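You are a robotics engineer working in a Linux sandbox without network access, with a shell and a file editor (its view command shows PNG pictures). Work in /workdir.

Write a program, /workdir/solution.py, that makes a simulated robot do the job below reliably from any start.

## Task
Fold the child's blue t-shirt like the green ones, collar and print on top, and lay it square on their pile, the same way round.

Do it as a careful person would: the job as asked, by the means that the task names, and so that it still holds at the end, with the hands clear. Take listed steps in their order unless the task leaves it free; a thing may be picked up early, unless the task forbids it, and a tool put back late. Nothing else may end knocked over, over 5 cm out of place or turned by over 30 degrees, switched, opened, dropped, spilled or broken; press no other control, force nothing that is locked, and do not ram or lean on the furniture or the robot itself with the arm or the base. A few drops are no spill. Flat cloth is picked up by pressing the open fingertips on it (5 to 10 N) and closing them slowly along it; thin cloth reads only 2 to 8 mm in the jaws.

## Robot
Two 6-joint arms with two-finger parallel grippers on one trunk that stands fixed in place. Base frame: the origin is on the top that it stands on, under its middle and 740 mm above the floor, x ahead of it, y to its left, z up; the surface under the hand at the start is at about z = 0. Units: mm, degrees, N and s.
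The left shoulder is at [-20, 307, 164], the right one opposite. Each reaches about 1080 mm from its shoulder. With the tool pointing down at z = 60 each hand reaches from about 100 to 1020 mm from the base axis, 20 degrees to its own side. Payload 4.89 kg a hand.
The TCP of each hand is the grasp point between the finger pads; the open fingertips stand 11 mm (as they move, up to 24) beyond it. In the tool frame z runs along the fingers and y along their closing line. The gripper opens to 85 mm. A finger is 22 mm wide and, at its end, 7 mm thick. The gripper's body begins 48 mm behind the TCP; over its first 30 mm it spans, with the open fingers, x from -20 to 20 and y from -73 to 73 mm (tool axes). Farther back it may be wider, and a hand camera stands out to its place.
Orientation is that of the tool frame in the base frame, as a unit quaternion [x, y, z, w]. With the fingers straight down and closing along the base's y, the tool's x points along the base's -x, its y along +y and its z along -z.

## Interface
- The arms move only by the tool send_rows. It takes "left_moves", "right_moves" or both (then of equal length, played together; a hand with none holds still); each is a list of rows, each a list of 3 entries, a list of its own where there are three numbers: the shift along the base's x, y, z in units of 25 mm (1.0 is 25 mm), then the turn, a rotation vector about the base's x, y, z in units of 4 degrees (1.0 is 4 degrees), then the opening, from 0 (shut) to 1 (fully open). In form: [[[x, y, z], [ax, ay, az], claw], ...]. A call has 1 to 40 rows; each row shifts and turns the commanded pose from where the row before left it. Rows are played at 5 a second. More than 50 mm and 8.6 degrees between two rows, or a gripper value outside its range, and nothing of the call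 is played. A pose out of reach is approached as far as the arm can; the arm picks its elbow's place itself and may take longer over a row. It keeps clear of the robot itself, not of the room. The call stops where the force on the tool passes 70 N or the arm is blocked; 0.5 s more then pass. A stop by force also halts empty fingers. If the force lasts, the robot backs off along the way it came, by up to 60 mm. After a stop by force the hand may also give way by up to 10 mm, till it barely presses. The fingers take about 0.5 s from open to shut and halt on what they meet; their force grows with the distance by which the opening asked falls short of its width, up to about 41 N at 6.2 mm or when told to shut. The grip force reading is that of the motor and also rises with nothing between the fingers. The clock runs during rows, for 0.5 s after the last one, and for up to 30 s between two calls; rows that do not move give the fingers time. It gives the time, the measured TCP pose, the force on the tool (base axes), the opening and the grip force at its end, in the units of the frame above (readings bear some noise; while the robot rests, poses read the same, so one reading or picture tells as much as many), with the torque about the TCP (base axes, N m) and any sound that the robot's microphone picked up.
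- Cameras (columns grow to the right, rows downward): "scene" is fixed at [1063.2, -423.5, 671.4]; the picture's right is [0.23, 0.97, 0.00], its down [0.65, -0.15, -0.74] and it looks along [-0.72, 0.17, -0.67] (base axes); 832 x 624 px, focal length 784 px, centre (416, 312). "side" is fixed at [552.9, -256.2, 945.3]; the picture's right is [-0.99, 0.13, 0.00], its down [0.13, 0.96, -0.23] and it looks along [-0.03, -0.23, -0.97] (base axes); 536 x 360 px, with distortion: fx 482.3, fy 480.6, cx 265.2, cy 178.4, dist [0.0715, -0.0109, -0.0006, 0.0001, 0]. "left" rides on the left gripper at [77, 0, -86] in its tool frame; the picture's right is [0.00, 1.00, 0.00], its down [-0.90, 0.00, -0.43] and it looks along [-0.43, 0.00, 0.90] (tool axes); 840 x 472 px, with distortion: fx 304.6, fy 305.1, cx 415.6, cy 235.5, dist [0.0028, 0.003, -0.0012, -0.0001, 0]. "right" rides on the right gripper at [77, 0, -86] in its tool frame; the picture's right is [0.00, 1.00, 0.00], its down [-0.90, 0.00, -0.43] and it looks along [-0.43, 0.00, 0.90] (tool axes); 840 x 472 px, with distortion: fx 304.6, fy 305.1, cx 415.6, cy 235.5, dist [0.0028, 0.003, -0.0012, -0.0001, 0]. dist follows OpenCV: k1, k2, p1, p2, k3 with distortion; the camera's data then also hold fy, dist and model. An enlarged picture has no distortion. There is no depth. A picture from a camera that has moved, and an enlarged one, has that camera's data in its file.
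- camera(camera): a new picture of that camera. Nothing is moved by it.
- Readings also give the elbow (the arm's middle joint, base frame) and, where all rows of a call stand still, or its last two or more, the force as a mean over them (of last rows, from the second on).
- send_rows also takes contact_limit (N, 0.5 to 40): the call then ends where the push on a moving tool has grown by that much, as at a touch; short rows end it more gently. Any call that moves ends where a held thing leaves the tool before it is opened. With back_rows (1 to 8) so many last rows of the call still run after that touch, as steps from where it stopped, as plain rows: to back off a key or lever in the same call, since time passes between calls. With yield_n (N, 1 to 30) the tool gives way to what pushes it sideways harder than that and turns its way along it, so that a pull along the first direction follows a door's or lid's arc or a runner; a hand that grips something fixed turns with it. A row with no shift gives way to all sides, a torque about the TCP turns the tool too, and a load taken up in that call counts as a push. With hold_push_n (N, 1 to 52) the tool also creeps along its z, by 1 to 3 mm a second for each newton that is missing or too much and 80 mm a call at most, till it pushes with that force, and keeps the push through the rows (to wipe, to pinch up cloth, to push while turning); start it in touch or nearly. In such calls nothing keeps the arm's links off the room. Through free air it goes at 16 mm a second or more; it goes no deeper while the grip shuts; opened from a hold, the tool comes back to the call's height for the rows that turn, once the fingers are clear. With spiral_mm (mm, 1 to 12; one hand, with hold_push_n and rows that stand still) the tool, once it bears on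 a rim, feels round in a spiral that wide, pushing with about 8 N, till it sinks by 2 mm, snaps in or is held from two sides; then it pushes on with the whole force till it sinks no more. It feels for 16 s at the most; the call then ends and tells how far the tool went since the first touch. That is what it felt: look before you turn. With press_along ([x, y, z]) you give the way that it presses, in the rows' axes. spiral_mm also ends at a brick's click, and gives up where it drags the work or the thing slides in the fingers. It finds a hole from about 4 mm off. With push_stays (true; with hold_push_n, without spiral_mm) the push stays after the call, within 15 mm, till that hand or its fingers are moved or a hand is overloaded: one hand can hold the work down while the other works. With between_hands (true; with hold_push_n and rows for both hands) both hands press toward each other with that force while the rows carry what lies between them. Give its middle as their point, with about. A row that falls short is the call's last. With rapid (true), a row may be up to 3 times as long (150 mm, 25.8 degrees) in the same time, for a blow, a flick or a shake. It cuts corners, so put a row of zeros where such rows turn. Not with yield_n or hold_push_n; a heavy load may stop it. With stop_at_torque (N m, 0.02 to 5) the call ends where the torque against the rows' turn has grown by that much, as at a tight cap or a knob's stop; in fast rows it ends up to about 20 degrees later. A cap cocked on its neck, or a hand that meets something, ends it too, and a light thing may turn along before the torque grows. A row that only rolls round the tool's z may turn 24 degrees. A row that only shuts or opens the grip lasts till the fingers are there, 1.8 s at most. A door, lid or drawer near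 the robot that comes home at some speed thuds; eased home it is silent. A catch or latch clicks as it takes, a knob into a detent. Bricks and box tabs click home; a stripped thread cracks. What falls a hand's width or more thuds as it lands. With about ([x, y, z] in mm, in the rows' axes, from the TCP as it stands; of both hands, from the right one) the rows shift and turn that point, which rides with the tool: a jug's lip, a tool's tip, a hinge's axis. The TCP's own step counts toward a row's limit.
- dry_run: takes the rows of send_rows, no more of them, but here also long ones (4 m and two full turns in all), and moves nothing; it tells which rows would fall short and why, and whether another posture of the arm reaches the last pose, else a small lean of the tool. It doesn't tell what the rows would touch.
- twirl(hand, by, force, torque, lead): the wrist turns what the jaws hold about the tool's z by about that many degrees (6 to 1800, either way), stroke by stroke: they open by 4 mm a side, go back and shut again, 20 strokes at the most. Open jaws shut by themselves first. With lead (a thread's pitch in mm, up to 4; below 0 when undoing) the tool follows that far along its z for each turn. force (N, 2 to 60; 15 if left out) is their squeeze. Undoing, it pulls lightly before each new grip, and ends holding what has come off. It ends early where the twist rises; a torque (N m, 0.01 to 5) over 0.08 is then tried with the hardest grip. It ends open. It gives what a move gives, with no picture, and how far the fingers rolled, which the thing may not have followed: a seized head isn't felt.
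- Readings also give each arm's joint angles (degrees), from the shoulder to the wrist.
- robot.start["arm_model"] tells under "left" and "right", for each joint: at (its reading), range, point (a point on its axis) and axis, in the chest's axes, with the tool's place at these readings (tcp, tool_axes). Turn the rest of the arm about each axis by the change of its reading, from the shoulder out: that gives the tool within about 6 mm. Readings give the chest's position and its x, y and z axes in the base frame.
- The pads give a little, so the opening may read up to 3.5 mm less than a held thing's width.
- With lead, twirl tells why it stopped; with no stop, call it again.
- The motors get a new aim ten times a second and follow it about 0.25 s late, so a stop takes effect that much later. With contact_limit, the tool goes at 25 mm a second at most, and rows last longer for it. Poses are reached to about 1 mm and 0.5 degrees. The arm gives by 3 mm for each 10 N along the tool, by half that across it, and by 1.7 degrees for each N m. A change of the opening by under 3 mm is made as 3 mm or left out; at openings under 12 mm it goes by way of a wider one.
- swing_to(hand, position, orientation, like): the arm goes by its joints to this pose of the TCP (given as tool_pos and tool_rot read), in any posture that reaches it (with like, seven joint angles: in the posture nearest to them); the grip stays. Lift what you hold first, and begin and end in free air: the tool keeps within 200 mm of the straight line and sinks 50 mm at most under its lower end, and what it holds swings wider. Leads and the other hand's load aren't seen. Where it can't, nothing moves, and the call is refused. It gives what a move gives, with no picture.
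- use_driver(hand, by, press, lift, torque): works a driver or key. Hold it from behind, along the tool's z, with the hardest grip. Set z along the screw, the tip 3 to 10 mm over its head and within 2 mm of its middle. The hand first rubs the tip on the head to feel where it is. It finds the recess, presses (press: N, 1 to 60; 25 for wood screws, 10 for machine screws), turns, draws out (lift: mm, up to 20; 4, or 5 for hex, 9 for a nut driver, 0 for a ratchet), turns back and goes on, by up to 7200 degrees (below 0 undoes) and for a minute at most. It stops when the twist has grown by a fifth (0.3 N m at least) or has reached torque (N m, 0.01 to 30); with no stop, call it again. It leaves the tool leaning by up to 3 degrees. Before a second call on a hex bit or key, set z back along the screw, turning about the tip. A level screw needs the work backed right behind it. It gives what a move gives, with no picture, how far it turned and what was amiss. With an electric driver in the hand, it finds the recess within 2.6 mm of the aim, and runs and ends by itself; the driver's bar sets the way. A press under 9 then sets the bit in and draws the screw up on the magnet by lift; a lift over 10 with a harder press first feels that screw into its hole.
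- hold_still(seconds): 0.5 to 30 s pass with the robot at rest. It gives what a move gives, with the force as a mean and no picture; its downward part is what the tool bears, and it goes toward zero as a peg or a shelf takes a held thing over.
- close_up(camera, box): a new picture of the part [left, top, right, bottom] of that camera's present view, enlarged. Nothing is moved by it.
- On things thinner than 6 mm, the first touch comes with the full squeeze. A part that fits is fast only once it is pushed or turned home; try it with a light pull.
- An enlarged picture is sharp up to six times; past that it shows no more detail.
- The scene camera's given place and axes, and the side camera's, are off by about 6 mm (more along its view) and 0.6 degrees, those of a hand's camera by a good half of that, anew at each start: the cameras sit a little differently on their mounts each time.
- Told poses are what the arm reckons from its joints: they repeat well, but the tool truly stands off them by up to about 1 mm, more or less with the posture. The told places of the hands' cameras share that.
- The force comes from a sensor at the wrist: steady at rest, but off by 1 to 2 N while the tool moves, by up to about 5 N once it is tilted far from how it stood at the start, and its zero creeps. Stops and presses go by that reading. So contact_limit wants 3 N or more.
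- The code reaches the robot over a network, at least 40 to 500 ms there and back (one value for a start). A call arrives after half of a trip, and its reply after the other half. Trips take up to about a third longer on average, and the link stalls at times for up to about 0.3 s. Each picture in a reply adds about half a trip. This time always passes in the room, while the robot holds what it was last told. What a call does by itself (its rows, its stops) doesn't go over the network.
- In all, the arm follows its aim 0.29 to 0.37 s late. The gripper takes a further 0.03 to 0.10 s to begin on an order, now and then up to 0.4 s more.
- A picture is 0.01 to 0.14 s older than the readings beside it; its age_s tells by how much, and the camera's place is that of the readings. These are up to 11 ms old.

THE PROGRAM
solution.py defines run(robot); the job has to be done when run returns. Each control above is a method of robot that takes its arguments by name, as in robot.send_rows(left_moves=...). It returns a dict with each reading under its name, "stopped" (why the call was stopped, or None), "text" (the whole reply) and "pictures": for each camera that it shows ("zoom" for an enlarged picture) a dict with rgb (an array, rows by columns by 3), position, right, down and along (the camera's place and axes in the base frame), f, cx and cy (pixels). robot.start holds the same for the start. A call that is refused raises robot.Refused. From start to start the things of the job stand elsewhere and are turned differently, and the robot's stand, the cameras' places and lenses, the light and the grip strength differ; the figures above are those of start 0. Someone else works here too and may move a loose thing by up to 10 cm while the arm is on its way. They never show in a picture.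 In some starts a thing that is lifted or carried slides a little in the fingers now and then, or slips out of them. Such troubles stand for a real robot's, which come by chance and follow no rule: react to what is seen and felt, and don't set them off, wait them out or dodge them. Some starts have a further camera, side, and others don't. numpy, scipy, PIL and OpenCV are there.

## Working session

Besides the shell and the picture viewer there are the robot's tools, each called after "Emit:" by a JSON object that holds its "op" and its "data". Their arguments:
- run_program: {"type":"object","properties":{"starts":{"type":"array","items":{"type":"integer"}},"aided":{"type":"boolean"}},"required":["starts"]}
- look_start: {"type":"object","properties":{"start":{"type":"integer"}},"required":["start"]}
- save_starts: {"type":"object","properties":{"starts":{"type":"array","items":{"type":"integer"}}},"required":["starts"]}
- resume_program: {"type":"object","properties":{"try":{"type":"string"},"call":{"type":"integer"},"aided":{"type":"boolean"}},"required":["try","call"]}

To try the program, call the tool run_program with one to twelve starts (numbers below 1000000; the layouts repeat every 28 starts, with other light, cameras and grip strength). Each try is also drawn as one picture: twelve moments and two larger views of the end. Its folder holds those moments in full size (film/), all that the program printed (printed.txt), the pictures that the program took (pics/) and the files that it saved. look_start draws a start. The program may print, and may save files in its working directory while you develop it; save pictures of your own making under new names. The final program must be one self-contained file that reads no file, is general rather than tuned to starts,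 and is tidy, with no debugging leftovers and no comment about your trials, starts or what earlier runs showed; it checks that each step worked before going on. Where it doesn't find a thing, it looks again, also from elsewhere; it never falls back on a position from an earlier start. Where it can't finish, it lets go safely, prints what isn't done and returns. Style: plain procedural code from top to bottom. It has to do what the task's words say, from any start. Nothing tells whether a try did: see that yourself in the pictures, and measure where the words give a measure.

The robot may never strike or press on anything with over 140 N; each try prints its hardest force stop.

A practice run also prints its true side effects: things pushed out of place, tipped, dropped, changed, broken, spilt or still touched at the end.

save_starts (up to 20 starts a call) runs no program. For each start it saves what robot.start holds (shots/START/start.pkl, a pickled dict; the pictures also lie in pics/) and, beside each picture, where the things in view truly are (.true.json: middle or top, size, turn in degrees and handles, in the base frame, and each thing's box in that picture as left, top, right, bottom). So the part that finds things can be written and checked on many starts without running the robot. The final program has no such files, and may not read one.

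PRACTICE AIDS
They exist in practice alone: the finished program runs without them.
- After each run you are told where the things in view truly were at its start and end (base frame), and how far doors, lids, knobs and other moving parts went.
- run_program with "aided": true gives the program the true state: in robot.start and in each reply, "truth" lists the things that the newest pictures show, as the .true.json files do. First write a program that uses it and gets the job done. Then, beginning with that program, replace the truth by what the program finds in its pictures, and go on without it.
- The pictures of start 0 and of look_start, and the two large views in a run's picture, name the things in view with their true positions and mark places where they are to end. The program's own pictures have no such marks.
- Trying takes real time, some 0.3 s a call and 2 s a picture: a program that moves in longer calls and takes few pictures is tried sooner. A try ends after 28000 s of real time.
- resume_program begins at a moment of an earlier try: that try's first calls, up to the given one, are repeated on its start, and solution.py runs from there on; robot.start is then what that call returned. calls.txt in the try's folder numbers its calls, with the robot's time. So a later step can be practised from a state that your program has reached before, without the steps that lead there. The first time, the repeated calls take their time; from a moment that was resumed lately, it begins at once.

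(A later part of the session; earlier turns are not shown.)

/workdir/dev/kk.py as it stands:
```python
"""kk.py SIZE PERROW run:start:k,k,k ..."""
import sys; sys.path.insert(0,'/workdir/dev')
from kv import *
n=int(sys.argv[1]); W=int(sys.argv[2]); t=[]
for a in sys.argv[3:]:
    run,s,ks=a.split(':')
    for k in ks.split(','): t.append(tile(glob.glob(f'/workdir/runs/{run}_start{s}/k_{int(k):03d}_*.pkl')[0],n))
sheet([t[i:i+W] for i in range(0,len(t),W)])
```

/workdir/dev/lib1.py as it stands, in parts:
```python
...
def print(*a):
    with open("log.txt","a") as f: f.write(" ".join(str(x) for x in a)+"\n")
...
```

View /workdir/tmp/m.jpg

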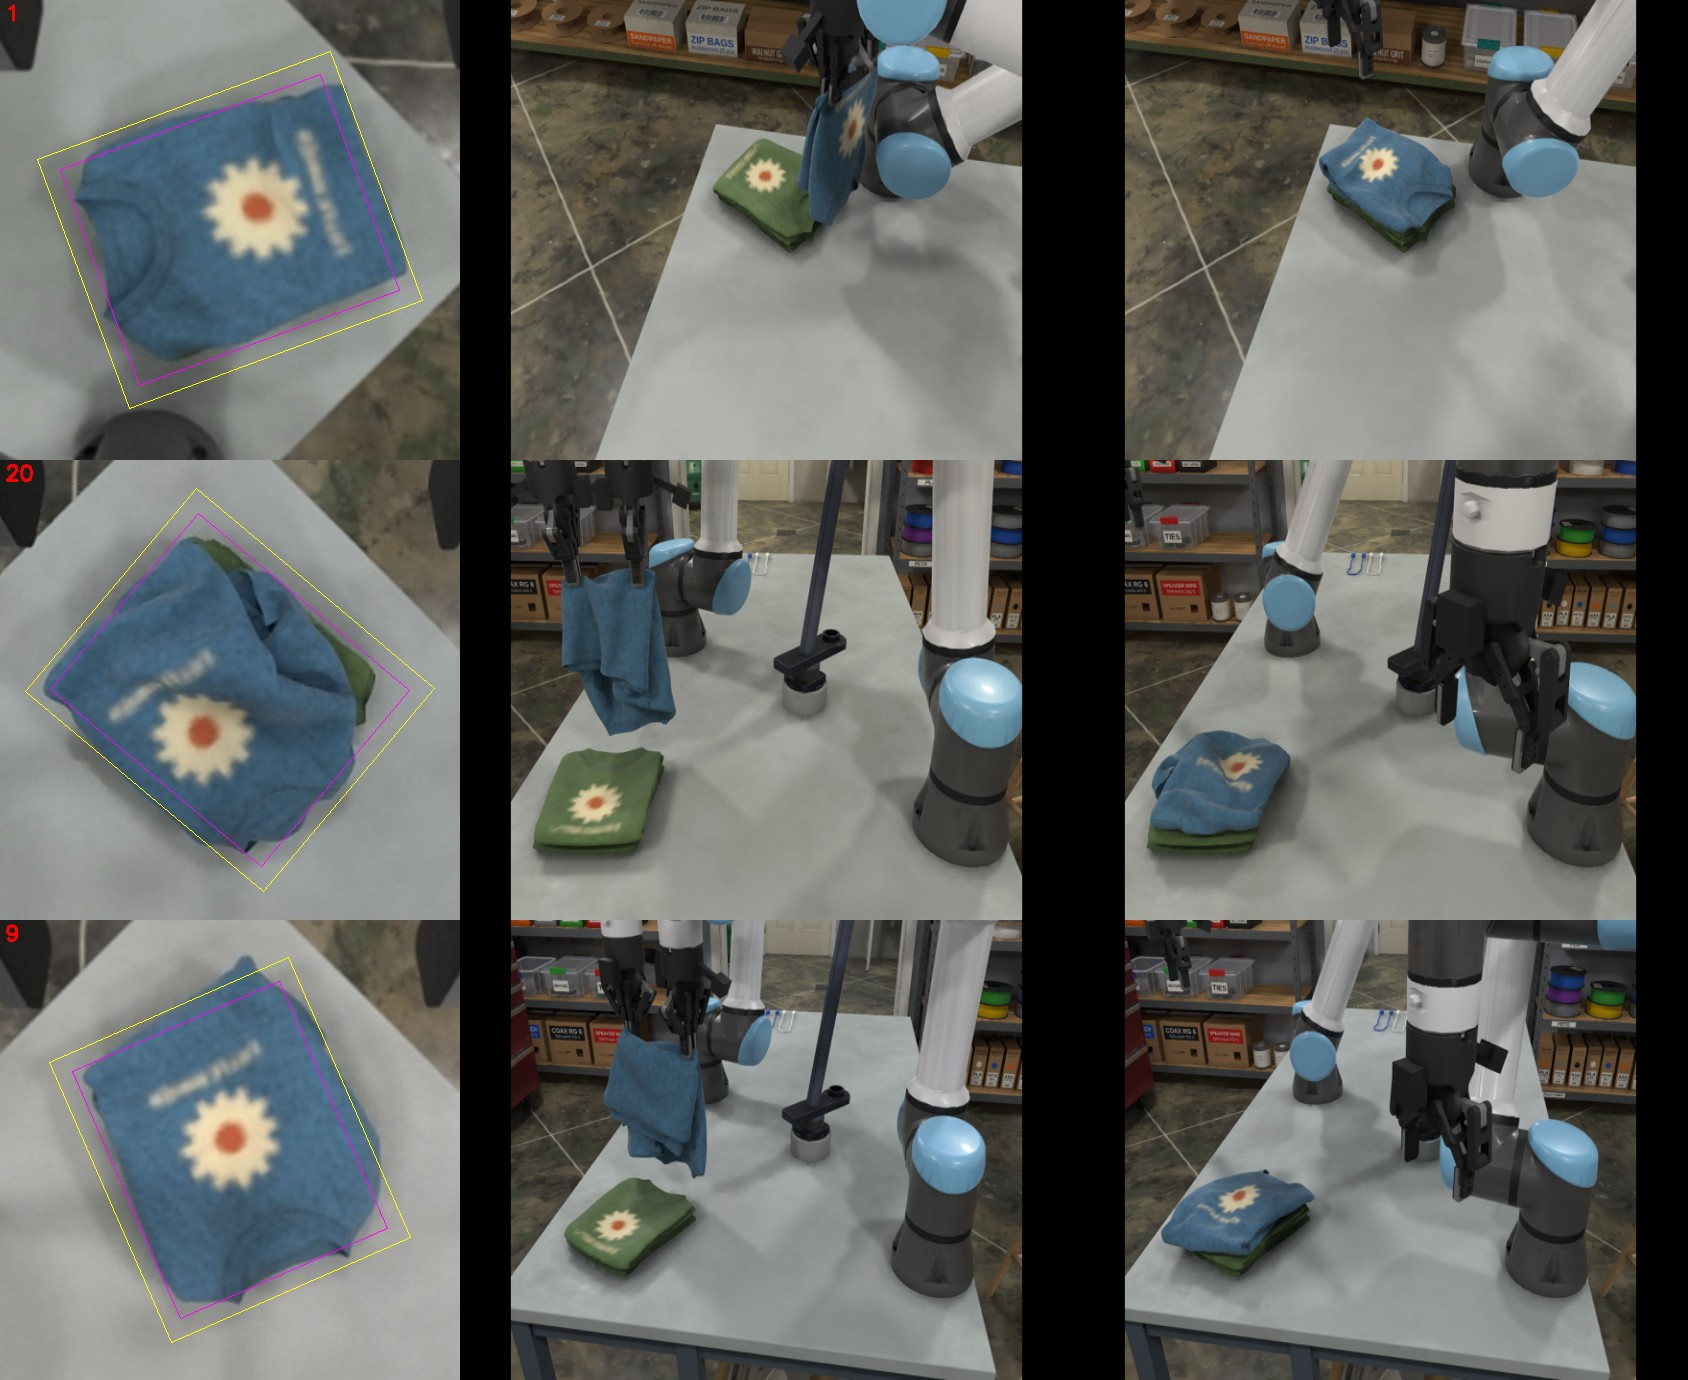

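```bash
cd /workdir && export OMP_NUM_THREADS=1 OPENBLAS_NUM_THREADS=1 && python dev/kk.py 470 4 015:3:11,14,17,20 015:1:8,11,14,17 && grep -v "^  #\|^  pic" runs/015_start3/log.txt | head -50; cat runs/015_start3/calls.txt | head -5; ls runs/015_start3/film runs/015_start1/film runs/015_start17/film
```

```text
   T ((565 -389 3.0) (575 -411 2.0) (680 -408 1.0) (462 -394 2.0) (555 -332 1.0)) 0.28 67
   T ((565 -389 3.0) (575 -411 2.0) (680 -408 1.0) (462 -394 2.0) (555 -332 1.0)) 0.28 67
   T ((565 -389 3.0) (575 -411 2.0) (680 -408 1.0) (462 -394 2.0) (555 -332 1.0)) 0.28 67
   T ((565 -389 3.0) (575 -411 2.0) (680 -408 1.0) (462 -394 2.0) (555 -332 1.0)) 0.28 67
   T ((565 -389 3.0) (575 -411 2.0) (680 -408 1.0) (462 -394 2.0) (555 -332 1.0)) 0.28 67
table (215 -62) 45 1266 828
pile (365 -450) 145 185 223
   T ((565 -389 3.0) (575 -411 2.0) (680 -408 1.0) (462 -394 2.0) (555 -332 1.0)) 0.28 67
plan -6.1 (left (685 -408 10 -66 16 -36 44) (602 -93 12 15 0.0 0.0 0.0)) (right (462 -373 52 129 0.0 0.0 44) (189 -204 12 105 -4.0 0.0 0.0))
plan -3.9 (right (685 -408 10 -156 0.0 0.0 44) (644 -13 12 -60 0.0 0.0 0.0)) (left (462 -373 52 -51 2.5 -3.1 44) (274 -227 12 -60 0.0 0.0 0.0))
plan -6.0 (left (685 -408 10 -66 16 -36 44) (539 141 12 75 0.0 0.0 0.0)) (right (462 -373 52 -51 0.0 0.0 44) (428 -272 12 -15 0.0 0.0 0.0))
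plan -6.0 (left (685 -408 10 -66 16 -36 44) (488 199 12 90 0.0 0.0 0.0)) (right (462 -373 52 -51 0.0 0.0 44) (488 -229 12 -0.0 0.0 0.0 0.0))
plan -6.0 (left (685 -408 10 -66 16 -36 44) (468 232 12 105 0.0 0.0 0.0)) (right (462 -373 52 -51 0.0 0.0 44) (579 -181 12 15 0.0 0.0 0.0))
plan -15 (left (685 -408 10 -216 29 -21 44) (274 217 12 0.0 0.0 0.0 0.0)) (right (462 -373 52 -51 0.0 0.0 44) (644 2.5 12 60 0.0 0.0 0.0))
plan -15 (left (685 -408 10 -216 29 -21 44) (219 179 12 15 0.0 0.0 0.0)) (right (462 -373 52 -51 0.0 0.0 44) (632 68 12 75 0.0 0.0 0.0))
site (138 -15) 0.0 67 False
   T ((565 -389 3.0) (575 -411 2.0) (680 -408 1.0) (462 -394 2.0) (555 -332 1.0)) 0.28 67
still left 48 23796
   T ((565 -389 3.0) (575 -411 2.0) (680 -408 1.0) (462 -394 2.0) (555 -332 1.0)) 0.28 67
still right 0.0 25148
   T ((565 -389 3.0) (575 -411 2.0) (689 -411 7.0) (461 -394 2.0) (555 -332 1.0)) 0.29 63
plan -6.0 (left (688 -404 10 -65 17 -36 44) (602 -93 12 15 0.0 0.0 0.0)) (right (464 -369 52 128 0.0 0.0 44) (189 -204 12 105 -4.0 0.0 0.0))
plan -3.9 (right (688 -404 10 -155 0.0 0.0 44) (644 -13 12 -60 0.0 0.0 0.0)) (left (464 -369 52 -52 2.4 -3.2 44) (274 -227 12 -60 0.0 0.0 0.0))
plan -6.0 (left (688 -404 10 -65 17 -36 44) (539 141 12 75 0.0 0.0 0.0)) (right (464 -369 52 -52 0.0 0.0 44) (428 -272 12 -15 0.0 0.0 0.0))
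plan -6.0 (left (688 -404 10 -65 17 -36 44) (488 199 12 90 0.0 0.0 0.0)) (right (464 -369 52 -52 0.0 0.0 44) (488 -229 12 0.0 0.0 0.0 0.0))
plan -6.0 (left (688 -404 10 -65 17 -36 44) (468 232 12 105 0.0 0.0 0.0)) (right (464 -369 52 -52 0.0 0.0 44) (579 -181 12 15 0.0 0.0 0.0))
plan -14 (left (688 -404 10 -215 29 -21 44) (274 217 12 0.0 0.0 0.0 0.0)) (right (464 -369 52 -52 0.0 0.0 44) (644 2.5 12 60 0.0 0.0 0.0))
plan -14 (left (688 -404 10 -215 29 -21 44) (219 179 12 15 0.0 0.0 0.0)) (right (464 -369 52 -52 0.0 0.0 44) (632 68 12 75 0.0 0.0 0.0))
site (138 -15) 0.0 67 False
   T ((565 -389 3.0) (575 -411 2.0) (689 -411 7.0) (461 -394 2.0) (555 -332 1.0)) 0.29 63
still left 0.0 24060
   T ((565 -389 3.0) (575 -411 2.0) (689 -411 7.0) (461 -394 2.0) (555 -332 1.0)) 0.29 63
still right 0.0 25100
   T ((241 -137 3.0) (269 134 5.0) (496 204 10) (502 -230 1.0) (392 -2.0 6.0)) 0.64 31
hem (254 1.0) -5.2 285 1.0 -16
plan 15 (left (276 123 4.0 85 0.0 0.0 28) (148 124 8.0 90 0.0 0.0 0.0)) (right (254 -123 4.0 85 0.0 0.0 28) (148 -154 8.0 90 0.0 0.0 0.0))
   T ((241 -137 3.0) (269 134 5.0) (496 204 10) (502 -230 1.0) (392 -2.0 6.0)) 0.64 31
still left 0.0 22596
   T ((241 -137 3.0) (269 134 5.0) (496 204 10) (502 -230 1.0) (392 -2.0 6.0)) 0.64 31
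still right 0.0 23308
   T ((146 -164 6.0) (137 115 7.0) (435 228 15) (469 -232 13) (504 -4.0 3.0)) 0.90 33
hem (140 -18) 1.3 301 1.0 -5.9
spread (140 -18) 4.2 381 30 -232 235 128448
hem (140 -18) 1.3 301 1.0 -5.9
plan 15 (left (147 113 4.0 91 0.0 0.0 28) (148 131 8.0 90 0.0 0.0 0.0)) (right (154 -149 4.0 91 0.0 0.0 28) (148 -161 8.0 90 0.0 0.0 0.0))
   T ((146 -164 6.0) (137 115 7.0) (435 228 15) (469 -232 13) (504 -4.0 3.0)) 0.90 33
still left 0.0 22604
   T ((146 -164 6.0) (137 115 7.0) (435 228 15) (469 -232 13) (504 -4.0 3.0)) 0.90 33
still right 0.0 23436
   T ((135 -159 5.0) (135 115 11) (403 157 7.0) (400 -165 1.0) (522 -8.0 2.0)) 0.85 38
1 3.0 s send_rows
2 3.3 s camera
3 3.9 s camera
4 6.0 s send_rows
5 6.3 s camera
runs/015_start1/film:
00_0s.png
01_31s.png
02_44s.png
03_64s.png
04_88s.png
05_109s.png
06_135s.png
07_152s.png
08_183s.png
09_220s.png
10_234s.png
11_252s.png

runs/015_start17/film:
00_0s.png
01_30s.png
02_44s.png
03_65s.png
04_79s.png
05_97s.png
06_116s.png
07_140s.png
08_157s.png
09_189s.png
10_210s.png
11_227s.png

runs/015_start3/film:
00_0s.png
01_34s.png
02_57s.png
03_80s.png
04_104s.png
05_125s.png
06_151s.png
07_183s.png
08_223s.png
09_250s.png
10_297s.png
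11_346s.png
```

View /workdir/tmp/m.jpg

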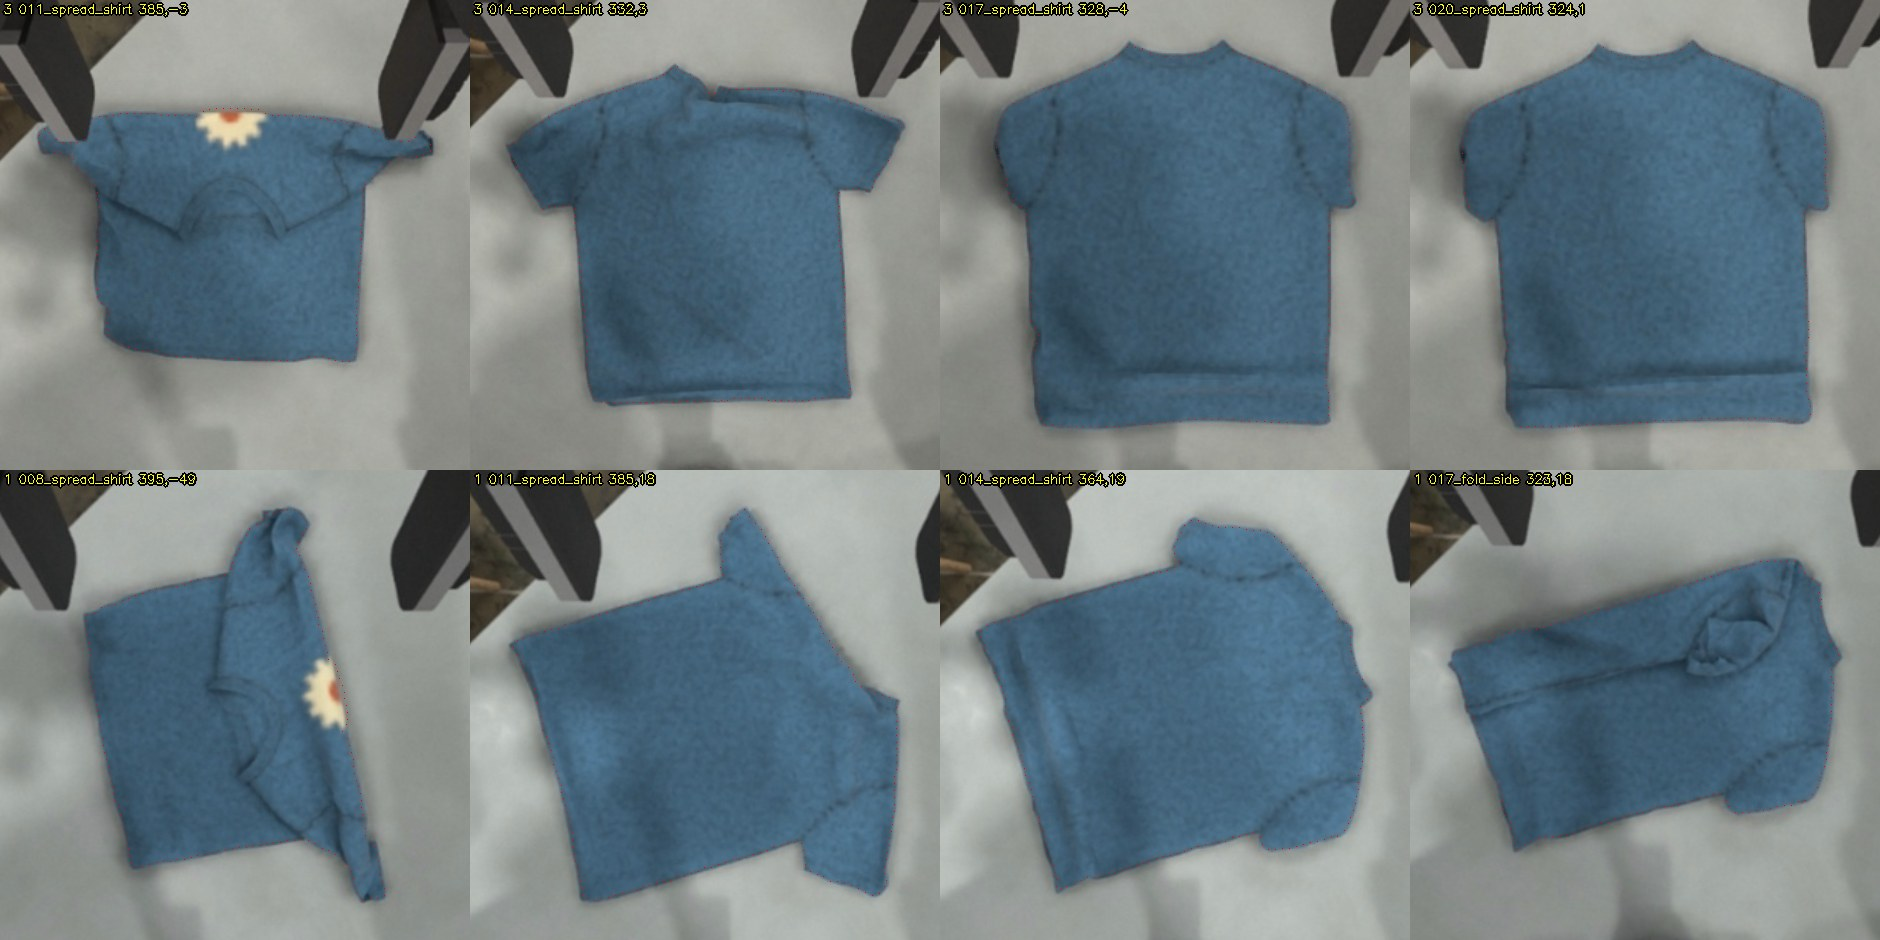

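```bash
cd /workdir && python -c "
import cv2,numpy as np,glob
fs=[f'runs/015_start1/film/{x}' for x in ('02_44s.png','03_64s.png','04_88s.png','05_109s.png')]+[f'runs/015_start17/film/{x}' for x in ('02_44s.png','03_65s.png','04_79s.png','05_97s.png')]+[f'runs/015_start3/film/{x}' for x in ('03_80s.png','04_104s.png','05_125s.png','06_151s.png','07_183s.png','08_223s.png','09_250s.png','10_297s.png')]
t=[cv2.resize(cv2.imread(f),(480,360)) for f in fs]
cv2.imwrite('tmp/m.jpg',np.vstack([np.hstack(t[i:i+4]) for i in range(0,16,4)]),[1,88])
"; grep -n "^  #" runs/015_start3/log.txt | sed -n 20,62p | cut -c1-190; cat runs/015_start1/printed.txt | tail -5; python - <<'E'
import json,glob
print(open(glob.glob('/workdir/shots/1/pics/*scene.true.json')[0]).read()[:1500])
E
```

```text
64:  #31 t=98.4 real 168 (l (681 -391 27) w4.8 F (-2.2 -3.6 7.5) off2) (r (462 -370 35) w3.2 F (-0.4 0.6 -0.1) off2) 
65:  #32 t=104.3 real 107 (l (177 155 385) w4.8 F (0.1 -0.5 -0.3) off838) (r (179 -185 388) w3.2 F (0.7 0.6 -0.4) off490) 
66:  #33 t=107.5 real 47 (l (177 203 384) w4.8 F (0.3 -2.0 -0.5) off66) (r (178 -234 388) w3.2 F (-0.1 2.8 0.1) off66) stopped in row 7 (right hand): the force on the tool changed by as much
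67:  #34 t=111.4 real 62 (l (488 199 37) w4.8 F (-0.3 -1.4 -0.3) off467) (r (489 -230 37) w3.2 F (-0.3 1.9 0.4) off469) 
68:  #35 t=113.4 real 25 (l (488 200 128) w44.8 F (0.0 0.1 -0.6) off89) (r (488 -230 127) w44.0 F (-0.1 1.0 -0.1) off89) 
69:  #36 t=117.0 real 7 (l (401 470 324) w84.8 F (0.3 0.0 -0.1) off346) (r (441 -16 402) w84.8 F (0.4 1.8 0.6) off355) 
74:  #38 t=121.9 real 9 (l (276 124 99) w27.5 F (-0.2 0.7 0.9) off433) (r (253 -124 98) w28.0 F (-0.1 1.0 0.1) off370) 
81:  #41 t=124.8 real 8 (l (277 123 29) w27.5 F (-0.2 -0.3 0.2) off71) (r (254 -123 28) w28.0 F (0.2 1.0 0.4) off70) 
82:  #42 t=126.4 real 18 (l (277 123 26) w28.0 F (-1.4 0.6 8.5) off2) (r (254 -124 26) w28.5 F (-0.2 1.7 8.8) off1) 
83:  #43 t=128.7 real 30 (l (278 123 26) w3.5 F (-0.7 -1.3 8.3) off1) (r (255 -123 26) w3.2 F (1.3 0.8 8.4) off1) 
84:  #44 t=131.5 real 55 (l (443 106 295) w3.2 F (0.1 -0.6 -0.4) off319) (r (444 -135 296) w3.2 F (0.0 0.7 -0.4) off332) 
85:  #45 t=133.6 real 38 (l (443 125 295) w3.2 F (-0.4 -2.6 0.3) off40) (r (444 -154 295) w3.2 F (0.1 2.9 -0.4) off41) stopped in row 4 (left hand): the force on the tool changed by as much 
86:  #46 t=138.9 real 97 (l (148 121 34) w2.8 F (-0.4 -1.4 0.1) off395) (r (148 -150 33) w3.2 F (0.4 1.9 1.0) off396) 
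87:  #47 t=141.1 real 18 (l (148 121 123) w28.0 F (0.1 0.2 -0.2) off88) (r (148 -150 123) w28.5 F (-0.3 0.7 0.0) off89) 
88:  #48 t=144.8 real 7 (l (399 470 324) w84.8 F (0.1 -0.7 0.1) off475) (r (441 -16 402) w85.2 F (0.2 1.4 -0.1) off421) 
95:  #50 t=150.5 real 9 (l (147 113 98) w28.5 F (-0.1 0.1 -0.2) off493) (r (154 -150 98) w28.5 F (0.2 1.1 0.4) off435) 
102:  #53 t=153.3 real 8 (l (147 114 28) w28.5 F (-0.6 -1.0 1.1) off71) (r (154 -150 28) w28.5 F (-0.1 1.4 0.7) off71) 
103:  #54 t=154.9 real 19 (l (147 114 26) w28.5 F (-0.4 1.0 8.4) off1) (r (154 -149 26) w28.8 F (0.3 0.1 8.6) off1) 
104:  #55 t=161.3 real 98 (l (148 113 27) w3.5 F (-0.5 0.2 15) off1) (r (154 -149 27) w3.5 F (0.8 1.6 7.9) off1) 
105:  #56 t=164.9 real 49 (l (408 114 464) w3.5 F (-0.5 -1.0 -0.9) off513) (r (408 -144 463) w3.5 F (-0.2 1.1 0.0) off507) 
106:  #57 t=166.8 real 24 (l (408 131 464) w3.5 F (0.2 -2.7 -1.0) off40) (r (408 -161 463) w3.5 F (-0.1 2.8 0.1) off40) stopped in row 4 (right hand): the force on the tool changed by as muc
107:  #58 t=171.4 real 55 (l (148 127 33) w3.5 F (-0.2 -1.8 1.2) off504) (r (148 -158 32) w3.5 F (1.1 2.3 0.8) off504) 
108:  #59 t=173.3 real 22 (l (148 127 122) w28.5 F (-0.2 -0.6 0.2) off89) (r (148 -158 122) w28.5 F (0.1 1.4 -0.2) off90) 
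109:  #60 t=176.9 real 7 (l (400 471 324) w85.2 F (-0.4 0.1 -0.3) off471) (r (442 -15 401) w84.8 F (0.1 1.2 0.4) off424) 
116:  #62 t=182.7 real 9 (l (141 117 98) w28.0 F (0.2 -0.7 0.2) off495) (r (144 -146 97) w27.5 F (0.3 1.1 0.3) off440) 
123:  #65 t=185.6 real 8 (l (141 117 28) w28.0 F (0.5 -0.5 0.7) off70) (r (144 -146 28) w27.5 F (0.4 1.4 2.2) off70) 
124:  #66 t=187.1 real 18 (l (141 117 26) w28.0 F (-0.8 -0.1 7.2) off1) (r (145 -146 27) w27.5 F (-0.4 -0.1 6.5) off1) 
125:  #67 t=193.5 real 90 (l (141 116 27) w8.0 F (1.4 0.9 9.2) off1) (r (144 -145 28) w2.8 F (1.0 0.7 6.3) off1) 
126:  #68 t=197.0 real 43 (l (408 114 463) w4.5 F (-0.3 -0.9 0.0) off515) (r (407 -143 464) w2.8 F (0.1 1.0 -0.5) off511) 
127:  #69 t=198.9 real 21 (l (408 128 463) w4.5 F (0.0 -2.5 -0.6) off40) (r (407 -158 464) w2.8 F (0.2 4.3 0.4) off40) stopped in row 3 (left hand): the force on the tool changed by as much 
128:  #70 t=203.4 real 51 (l (148 124 33) w4.5 F (0.1 -1.3 1.0) off504) (r (148 -154 33) w2.8 F (0.7 2.4 1.1) off504) 
129:  #71 t=205.4 real 21 (l (148 124 122) w28.5 F (-0.1 -0.3 -0.3) off89) (r (149 -154 122) w28.0 F (-0.1 0.6 -0.3) off89) 
130:  #72 t=209.2 real 9 (l (400 470 324) w85.2 F (0.3 -0.7 -0.1) off473) (r (442 -14 401) w85.2 F (0.3 1.5 0.3) off423) 
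144:  #74 t=223.1 real 22 (l (401 172 102) w43.5 F (-0.5 -0.2 0.3) off373) (r (388 -169 102) w44.0 F (0.2 1.2 0.1) off342) 
151:  #77 t=225.9 real 7 (l (400 171 32) w43.5 F (0.0 -0.4 0.5) off70) (r (389 -169 32) w44.0 F (-0.2 1.0 0.6) off70) 
152:  #78 t=227.4 real 17 (l (401 171 26) w43.5 F (-0.2 0.0 2.1) off1) (r (389 -169 27) w44.0 F (-0.2 0.3 3.9) off1) 
153:  #79 t=229.1 real 18 (l (401 171 25) w44.0 F (-0.3 0.2 5.9) off0) (r (389 -169 26) w44.5 F (-0.3 1.4 6.4) off0) 
154:  #80 t=236.3 real 95 (l (402 171 28) w4.5 F (-0.7 -3.0 7.8) off2) (r (389 -168 29) w4.8 F (0.4 4.3 5.9) off2) 
155:  #81 t=239.6 real 40 (l (177 155 389) w4.5 F (0.2 -3.3 0.1) off427) (r (178 -185 389) w4.8 F (-0.1 4.0 -0.6) off419) 
156:  #82 t=241.2 real 15 (l (177 159 389) w4.5 F (0.2 -5.1 -0.5) off65) (r (178 -190 388) w4.8 F (0.0 5.5 -0.2) off65) stopped in row 2 (left hand): the force on the tool changed by as much
157:  #83 t=245.1 real 38 (l (489 155 37) w4.5 F (-0.7 -3.4 0.1) off471) (r (487 -186 37) w4.8 F (-0.1 3.8 -0.1) off469) 
158:  #84 t=247.1 real 10 (l (489 157 126) w44.5 F (-0.4 0.0 0.0) off89) (r (488 -186 127) w44.0 F (0.1 1.2 0.1) off89) 
159:  #85 t=250.1 real 3 (l (401 469 324) w85.2 F (0.6 -0.4 0.1) off381) (r (440 -14 402) w85.2 F (0.3 1.0 0.2) off331) 
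{"time_s": 0.0, "things": [{"name": "blue t-shirt", "centre": [541.0, -264.0, 21.0], "corners": [[612.0, -368.0, 3.0], [598.0, -153.0, 19.0], [395.0, -209.0, 3.0], [484.0, -403.0, 5.0]], "top_z": 67.0, "own_corners": [[501.0, -276.0, 3.0], [501.0, -301.0, 2.0], [597.0, -342.0, 1.0], [406.0, -237.0, 2.0]], "lies_open": 0.29, "neck": [517.0, -220.0, 1.0], "box": [258, 371, 517, 602]}, {"name": "folded green t-shirt", "centre": [302.0, -490.0, 31.0], "size": [189.0, 229.0, 21.0], "yaw": 20.0, "tilt": 0, "foot_top_z": [21.0, 42.0], "box": [328, 188, 533, 333]}, {"name": "folded green t-shirt", "centre": [293.0, -487.0, 10.0], "size": [189.0, 229.0, 21.0], "yaw": 17.0, "tilt": 0, "foot_top_z": [-2.0, 22.0], "box": [337, 249, 539, 344]}]}
```

View /workdir/tmp/m.jpg

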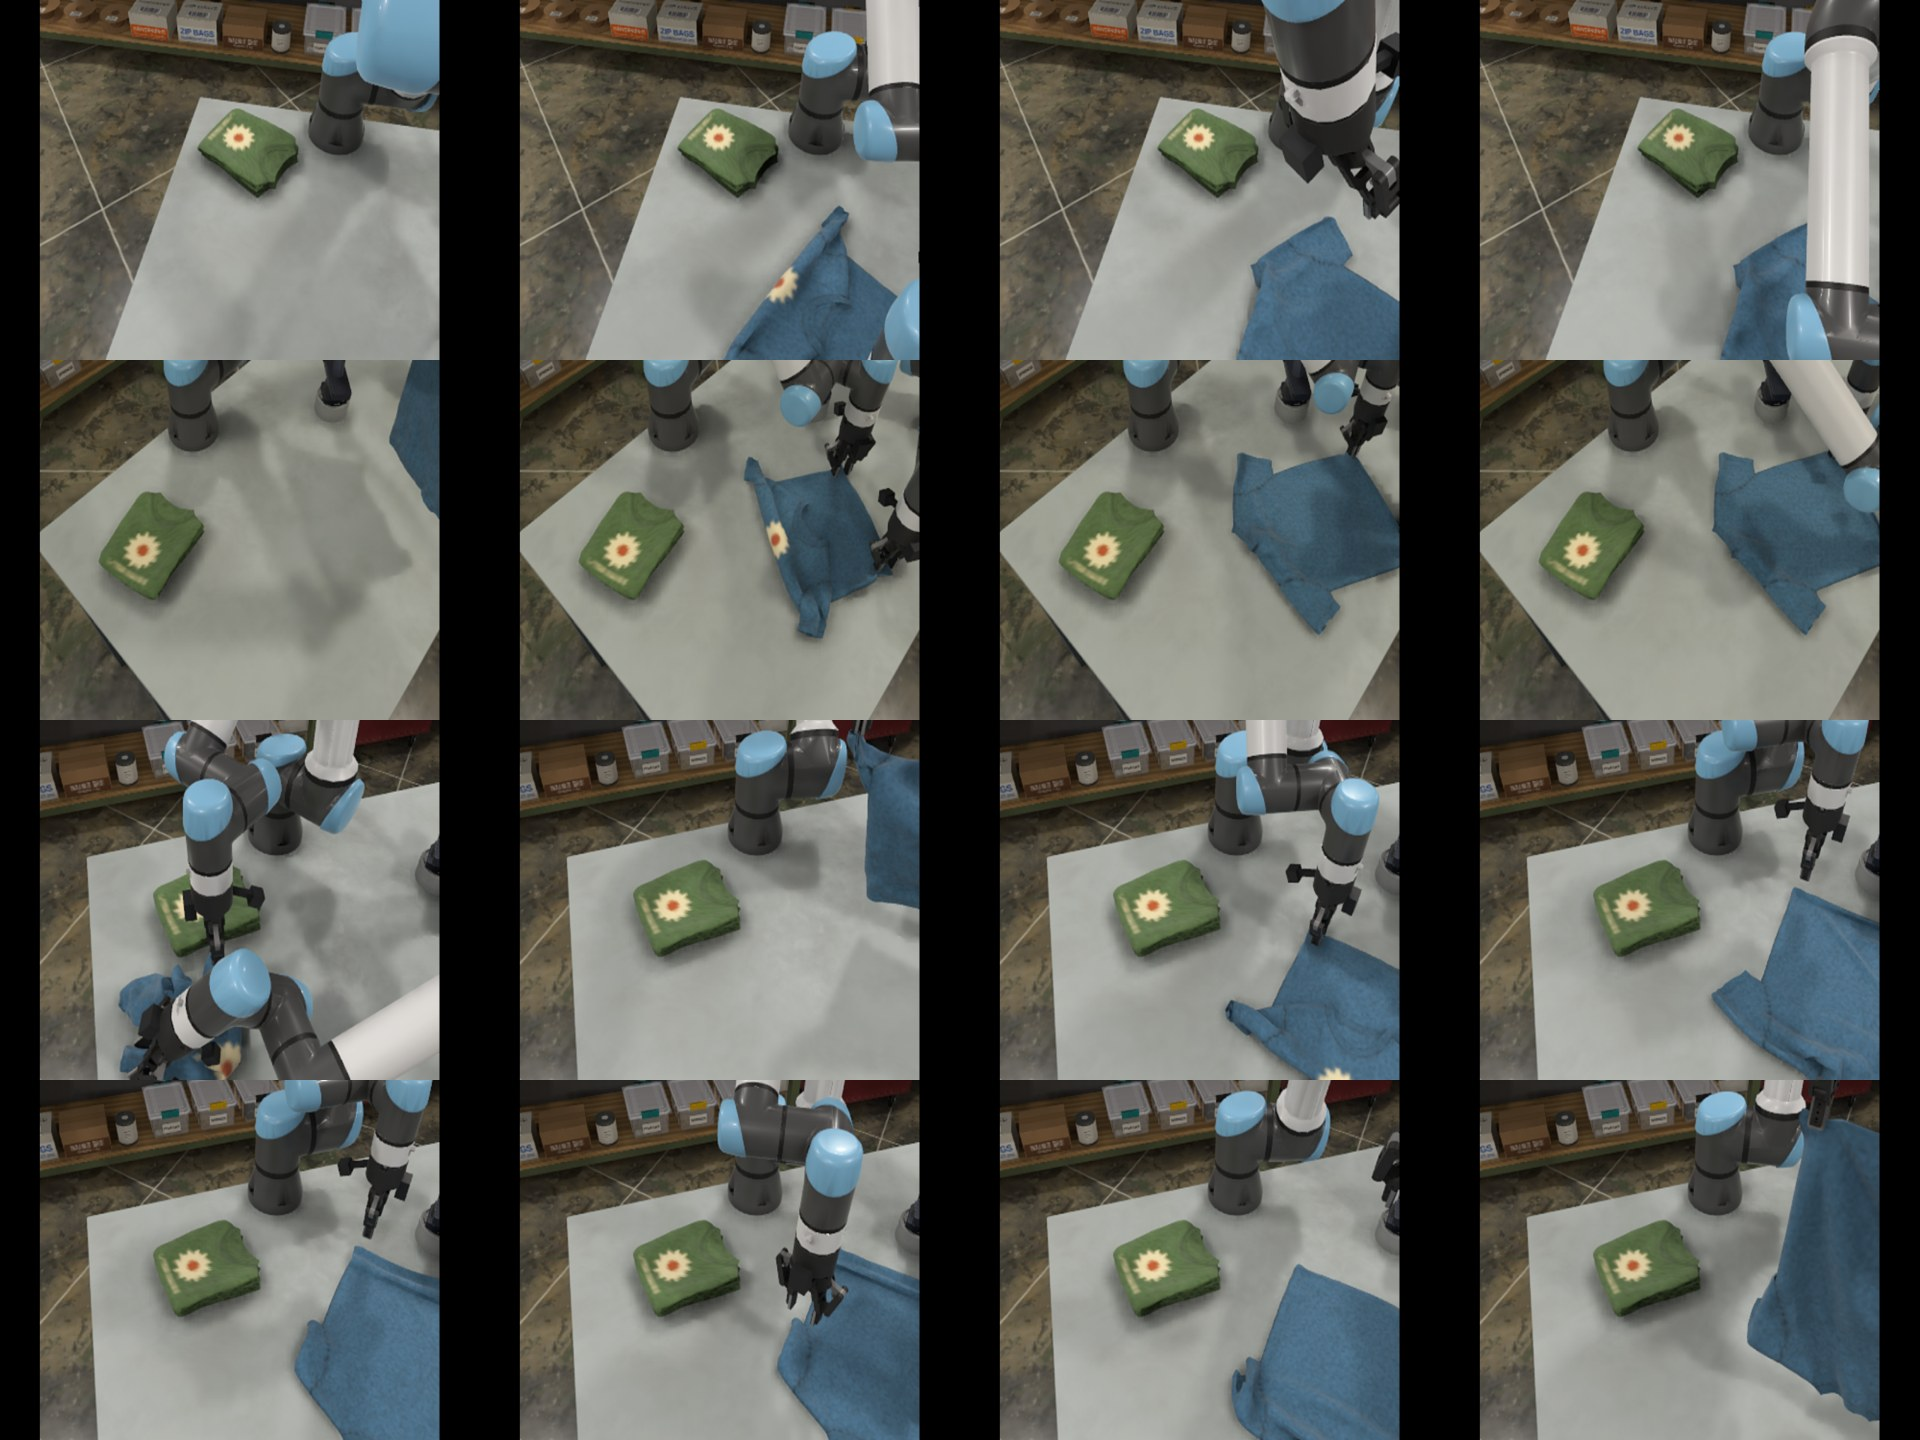

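```bash
cd /workdir && grep -v "^   T" runs/015_start17/log.txt | sed -n 1,75p | cut -c1-170; grep -n "^  #" runs/015_start1/log.txt | sed -n 10,24p | cut -c1-150; grep "^hem\|^site" runs/015_start1/log.txt runs/015_start20/log.txt runs/015_start9/log.txt | head -24
```

```text
  #1 t=2.6 real 5 (l (513 230 452) w85.2 F (-1.8 -0.2 1.0) off305) (r (513 -330 452) w85.2 F (0.1 1.2 0.1) off296) 
  pic 0 survey left
  pic 1 survey right
  #4 t=4.8 real 3 (l (583 230 454) w85.2 F (-0.1 -0.2 0.5) off81) (r (583 -330 454) w85.2 F (0.0 0.4 -0.1) off80) 
  pic 2 survey left
  pic 3 survey right
  #7 t=8.6 real 5 (l (400 470 324) w85.2 F (0.6 -0.9 0.3) off329) (r (467 -535 402) w85.2 F (0.1 1.3 -0.1) off245) 
  pic 4 look_at_pile right
table (218 -66) 44 1278 828
pile (404 -511) 150 189 229
  #9 t=11.6 real 5 (l (401 470 324) w85.2 F (0.8 -0.5 0.5) off1) (r (667 -341 401) w85.2 F (-0.4 0.8 0.6) off279) 
  pic 5 spread_shirt right
plan 14 (right (637 -415 10 -14 0.0 0.0 44) (602 -93 12 105 0.0 0.0 0.0)) (left (481 -243 10 90 0.0 0.0 44) (189 -204 12 105 -16 0.0 0.0))
plan -3.1 (right (637 -415 10 -14 0.0 0.0 44) (644 -13 12 120 0.0 0.0 0.0)) (left (481 -243 10 -90 0.0 0.0 44) (274 -227 12 -60 0.0 0.0 0.0))
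plan -204 (left (637 -415 10 -74 9.1 -31 44) (539 136 12 105 0.0 0.0 0.0)) (right (481 -243 10 90 0.0 0.0 44) (428 -277 12 165 0.0 0.0 0.0))
plan -204 (left (637 -415 10 -74 9.1 -31 44) (488 199 12 120 0.0 0.0 0.0)) (right (481 -243 10 -90 0.0 0.0 44) (488 -229 12 0.0 0.0 0.0 0.0))
plan -204 (left (637 -415 10 -74 9.1 -31 44) (468 232 12 135 0.0 0.0 0.0)) (right (481 -243 10 -90 0.0 0.0 44) (579 -181 12 15 0.0 0.0 0.0))
plan 12 (right (637 -415 10 -14 0.0 0.0 44) (274 212 12 -120 -31 18 0.0)) (left (481 -243 10 90 0.0 0.0 44) (644 -2.5 12 -120 0.0 0.0 0.0))
plan 14 (right (637 -415 10 -14 0.0 0.0 44) (219 174 12 -105 -6.9 4.0 0.0)) (left (481 -243 10 90 0.0 0.0 44) (632 63 12 -105 0.0 0.0 0.0))
site (305 190) -75 47 False
  #11 t=29.7 real 25 (l (482 -243 102) w44.0 F (0.4 -0.7 0.6) off752) (r (637 -416 102) w44.0 F (0.3 0.2 0.2) off311) 
  pic 6 still_there right
still right 0.0 24356
  pic 7 still_there left
still left 0.0 24660
  #14 t=31.6 real 8 (l (482 -243 32) w44.0 F (0.4 -0.1 0.6) off70) (r (637 -416 32) w44.0 F (-0.3 -0.1 0.6) off70) 
  #15 t=32.9 real 18 (l (482 -243 26) w44.4 F (0.0 -0.6 2.8) off1) (r (637 -416 27) w44.4 F (-0.5 0.2 5.2) off1) 
  #16 t=34.4 real 23 (l (482 -243 26) w44.4 F (-0.1 -0.3 6.0) off0) (r (637 -416 27) w44.4 F (0.1 0.1 6.3) off0) 
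  #17 t=36.8 real 48 (l (483 -243 28) w4.4 F (0.7 -0.2 6.5) off2) (r (637 -415 29) w4.0 F (-0.7 0.9 7.1) off2) 
  #18 t=41.3 real 81 (l (151 108 388) w4.0 F (0.7 -0.4 0.4) off603) (r (479 195 388) w3.6 F (-0.1 -0.8 -0.2) off727) 
  #19 t=44.1 real 44 (l (107 96 388) w4.0 F (2.0 0.1 0.2) off65) (r (521 205 387) w3.6 F (-2.0 -1.7 -0.3) off67) stopped in row 7 (right hand): the force on the tool chan
  #20 t=47.8 real 61 (l (197 -203 36) w4.0 F (0.7 1.1 2.1) off469) (r (600 -94 37) w3.6 F (-1.2 -0.1 -0.2) off468) 
  #21 t=49.8 real 23 (l (206 -202 125) w44.0 F (-0.9 0.0 0.5) off88) (r (600 -94 127) w43.6 F (0.2 -0.2 -0.2) off89) 
  #22 t=58.2 real 15 (l (399 470 324) w83.6 F (0.3 -0.7 0.4) off729) (r (437 -32 402) w85.2 F (-0.2 0.2 0.4) off332) 
  pic 8 spread_shirt right
hem (348 79) -79 293 1.0 -13
plan 15 (left (476 94 4.0 11 0.0 0.0 28) (445 217 8.0 15 0.0 0.0 0.0)) (right (225 43 4.0 11 0.0 0.0 28) (170 143 8.0 15 0.0 0.0 0.0))
  #24 t=62.5 real 8 (l (475 95 98) w28.1 F (0.4 -0.6 0.7) off446) (r (226 43 98) w28.1 F (0.2 0.5 0.3) off375) 
  pic 9 still_there left
still left 0.0 23560
  pic 10 still_there right
still right 0.0 23708
  #27 t=64.5 real 8 (l (475 94 28) w28.4 F (-0.2 -0.3 1.1) off70) (r (226 44 28) w28.4 F (0.9 0.2 0.5) off70) 
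  #28 t=65.8 real 15 (l (475 94 26) w28.4 F (0.5 -0.1 4.2) off1) (r (226 44 26) w28.4 F (-0.6 -0.5 7.4) off1) 
  #29 t=68.0 real 30 (l (475 95 27) w4.0 F (-0.3 -0.5 4.2) off1) (r (226 44 27) w3.6 F (0.8 1.0 8.2) off1) 
  #30 t=71.4 real 43 (l (505 -75 295) w4.0 F (-0.3 0.3 0.1) off321) (r (265 -140 295) w3.6 F (0.5 0.0 -0.5) off330) 
  #31 t=73.2 real 20 (l (524 -70 295) w4.0 F (-1.6 -0.8 0.2) off40) (r (245 -146 295) w3.2 F (2.9 1.2 0.0) off40) stopped in row 4 (left hand): the force on the tool chan
  #32 t=79.3 real 69 (l (443 216 33) w4.0 F (-0.9 -0.5 1.2) off397) (r (172 144 33) w3.6 F (1.5 0.6 0.3) off398) 
  #33 t=81.0 real 15 (l (444 216 123) w28.1 F (0.3 -0.3 0.0) off89) (r (171 144 123) w28.4 F (0.4 0.2 0.0) off89) 
  #34 t=84.5 real 6 (l (400 470 325) w85.2 F (0.4 -0.4 0.0) off327) (r (437 -32 403) w84.8 F (-0.2 0.9 0.4) off419) 
  pic 11 spread_shirt right
hem (300 193) -75 310 1.0 -2.7
spread (300 193) -76 404 18 -243 232 133036
hem (300 193) -75 310 1.0 -2.7
plan 16 (right (435 218 4.0 15 0.0 0.0 28) (453 219 8.0 15 0.0 0.0 0.0)) (left (172 147 4.0 -165 0.0 0.0 28) (162 141 8.0 -165 0.0 0.0 0.0))
  #36 t=91.9 real 11 (l (173 148 97) w26.8 F (0.0 -0.2 0.5) off457) (r (434 217 98) w26.8 F (0.8 -0.1 0.0) off397) 
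  pic 12 still_there right
still right 0.0 20172
  pic 13 still_there left
still left 0.0 23540
  #39 t=93.9 real 5 (l (173 148 28) w27.2 F (0.1 -0.3 0.9) off69) (r (434 217 28) w27.2 F (0.8 0.0 0.8) off71) 
  #40 t=95.2 real 13 (l (173 148 26) w27.2 F (-0.7 0.1 5.9) off1) (r (435 217 26) w27.2 F (-1.1 0.1 8.4) off1) 
  #41 t=97.3 real 28 (l (173 148 26) w3.6 F (0.0 -0.2 5.5) off1) (r (435 218 27) w4.0 F (0.8 -1.1 8.3) off1) 
  #42 t=100.6 real 42 (l (246 -104 464) w3.6 F (0.0 0.0 0.4) off512) (r (502 -37 463) w4.0 F (0.5 0.2 -0.2) off512) 
  #43 t=102.2 real 16 (l (233 -109 464) w3.6 F (1.8 0.3 0.3) off40) (r (516 -33 462) w4.0 F (-1.4 -0.2 -0.3) off41) stopped in row 3 (right hand): the force on the tool c
  #44 t=107.4 real 60 (l (169 142 32) w3.6 F (1.4 -0.2 0.9) off504) (r (446 217 33) w4.0 F (-1.5 -0.8 1.1) off503) 
  #45 t=109.2 real 18 (l (169 142 122) w27.6 F (-0.3 0.1 -0.2) off90) (r (446 217 122) w28.1 F (0.3 0.2 -0.3) off89) 
  #46 t=115.9 real 12 (l (399 469 325) w84.8 F (0.0 -1.0 0.3) off449) (r (438 -32 402) w85.2 F (0.2 1.7 1.0) off377) 
  pic 14 spread_shirt right
hem (304 203) -76 308 1.0 -3.1
spread (304 203) -74 412 1.5 -196 185 130700
beyond -1 72
beyond -1 103
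plan 17 (left (454 217 4.0 106 0.0 0.0 28) (340 183 10 106 14 4.2 0.0)) (right (557 -4.2 4.0 106 0.0 0.0 28) (383 -55 10 106 14 4.2 0.0))
  #48 t=121.0 real 9 (l (454 215 98) w28.1 F (0.1 -0.6 0.8) off344) (r (557 -4.5 98) w28.1 F (0.1 0.2 0.9) off334) 
38:  #18 t=44.5 real 46 (l (101 94 387) w3.5 F (2.5 0.4 -0.6) off65) (r (526 205 388) w3.5 F (-2.1 -0.4 -1.0) off67) stopped in row 8 (left hand): the
39:  #19 t=48.3 real 60 (l (191 -204 35) w3.5 F (0.9 0.3 0.3) off468) (r (604 -92 36) w3.5 F (-1.6 0.2 -0.4) off469) 
40:  #20 t=50.0 real 23 (l (199 -204 124) w43.5 F (-0.7 -0.6 -0.7) off89) (r (604 -92 126) w43.5 F (-0.7 -0.2 -1.6) off90) 
41:  #21 t=58.5 real 17 (l (400 470 324) w85.1 F (-0.6 -0.7 -0.3) off733) (r (437 -33 401) w85.1 F (0.1 -0.3 -0.8) off335) 
46:  #23 t=63.0 real 8 (l (481 110 98) w28.2 F (0.1 -0.3 -0.4) off434) (r (227 61 97) w27.5 F (-0.3 -0.3 -0.2) off377) 
53:  #26 t=65.4 real 7 (l (481 109 28) w28.2 F (-0.1 -0.6 -0.4) off70) (r (227 61 27) w27.5 F (0.1 -0.2 -0.2) off69) 
54:  #27 t=66.8 real 17 (l (482 108 26) w28.5 F (-1.5 -0.5 8.4) off0) (r (227 61 25) w28.2 F (-1.1 -1.1 9.4) off1) 
55:  #28 t=72.9 real 91 (l (482 108 26) w3.2 F (0.3 -1.2 8.7) off1) (r (228 61 26) w4.5 F (-0.4 -1.5 8.3) off1) 
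56:  #29 t=75.5 real 36 (l (502 -60 295) w2.9 F (0.2 0.2 -0.4) off321) (r (258 -126 295) w3.8 F (0.1 0.9 -1.1) off332) 
57:  #30 t=77.3 real 18 (l (519 -56 294) w2.9 F (-2.1 -0.6 -0.8) off41) (r (241 -131 295) w3.5 F (2.7 0.3 0.0) off39) stopped in row 4 (right hand): t
58:  #31 t=82.5 real 55 (l (441 217 33) w2.9 F (-0.5 -0.8 -0.2) off385) (r (172 143 32) w3.5 F (0.7 -0.6 -0.5) off387) 
59:  #32 t=84.2 real 16 (l (441 216 124) w28.2 F (-0.3 -0.2 -0.3) off89) (r (172 144 122) w27.5 F (-0.2 -0.5 -1.2) off90) 
60:  #33 t=87.7 real 6 (l (400 471 325) w85.1 F (0.6 -0.8 -0.4) off326) (r (437 -33 402) w85.1 F (-0.8 -0.1 -0.4) off419) 
67:  #35 t=94.6 real 11 (l (181 153 98) w27.5 F (0.2 -0.3 -0.2) off448) (r (440 223 98) w27.5 F (-0.4 -0.2 0.5) off400) 
74:  #38 t=97.0 real 6 (l (182 154 28) w27.5 F (0.2 -0.6 -0.1) off70) (r (440 223 28) w27.5 F (0.1 0.2 -0.1) off70) 
runs/015_start1/log.txt:site (305 190) -75 51 False
runs/015_start1/log.txt:hem (352 96) -79 297 1.0 -10
runs/015_start1/log.txt:hem (308 199) -75 306 1.0 -1.7
runs/015_start1/log.txt:hem (308 199) -75 306 1.0 -1.7
runs/015_start1/log.txt:hem (300 199) -73 311 1.0 -2.0
runs/015_start20/log.txt:site (133 10) 0.0 45 True
runs/015_start20/log.txt:hem (260 26) -4.1 296 1.0 -19
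runs/015_start20/log.txt:hem (124 16) 2.2 316 1.0 -4.7
runs/015_start9/log.txt:site (133 10) 0.0 47 True
runs/015_start9/log.txt:hem (245 36) -6.3 292 1.0 -17
runs/015_start9/log.txt:hem (133 22) -0.7 318 1.0 -10
```

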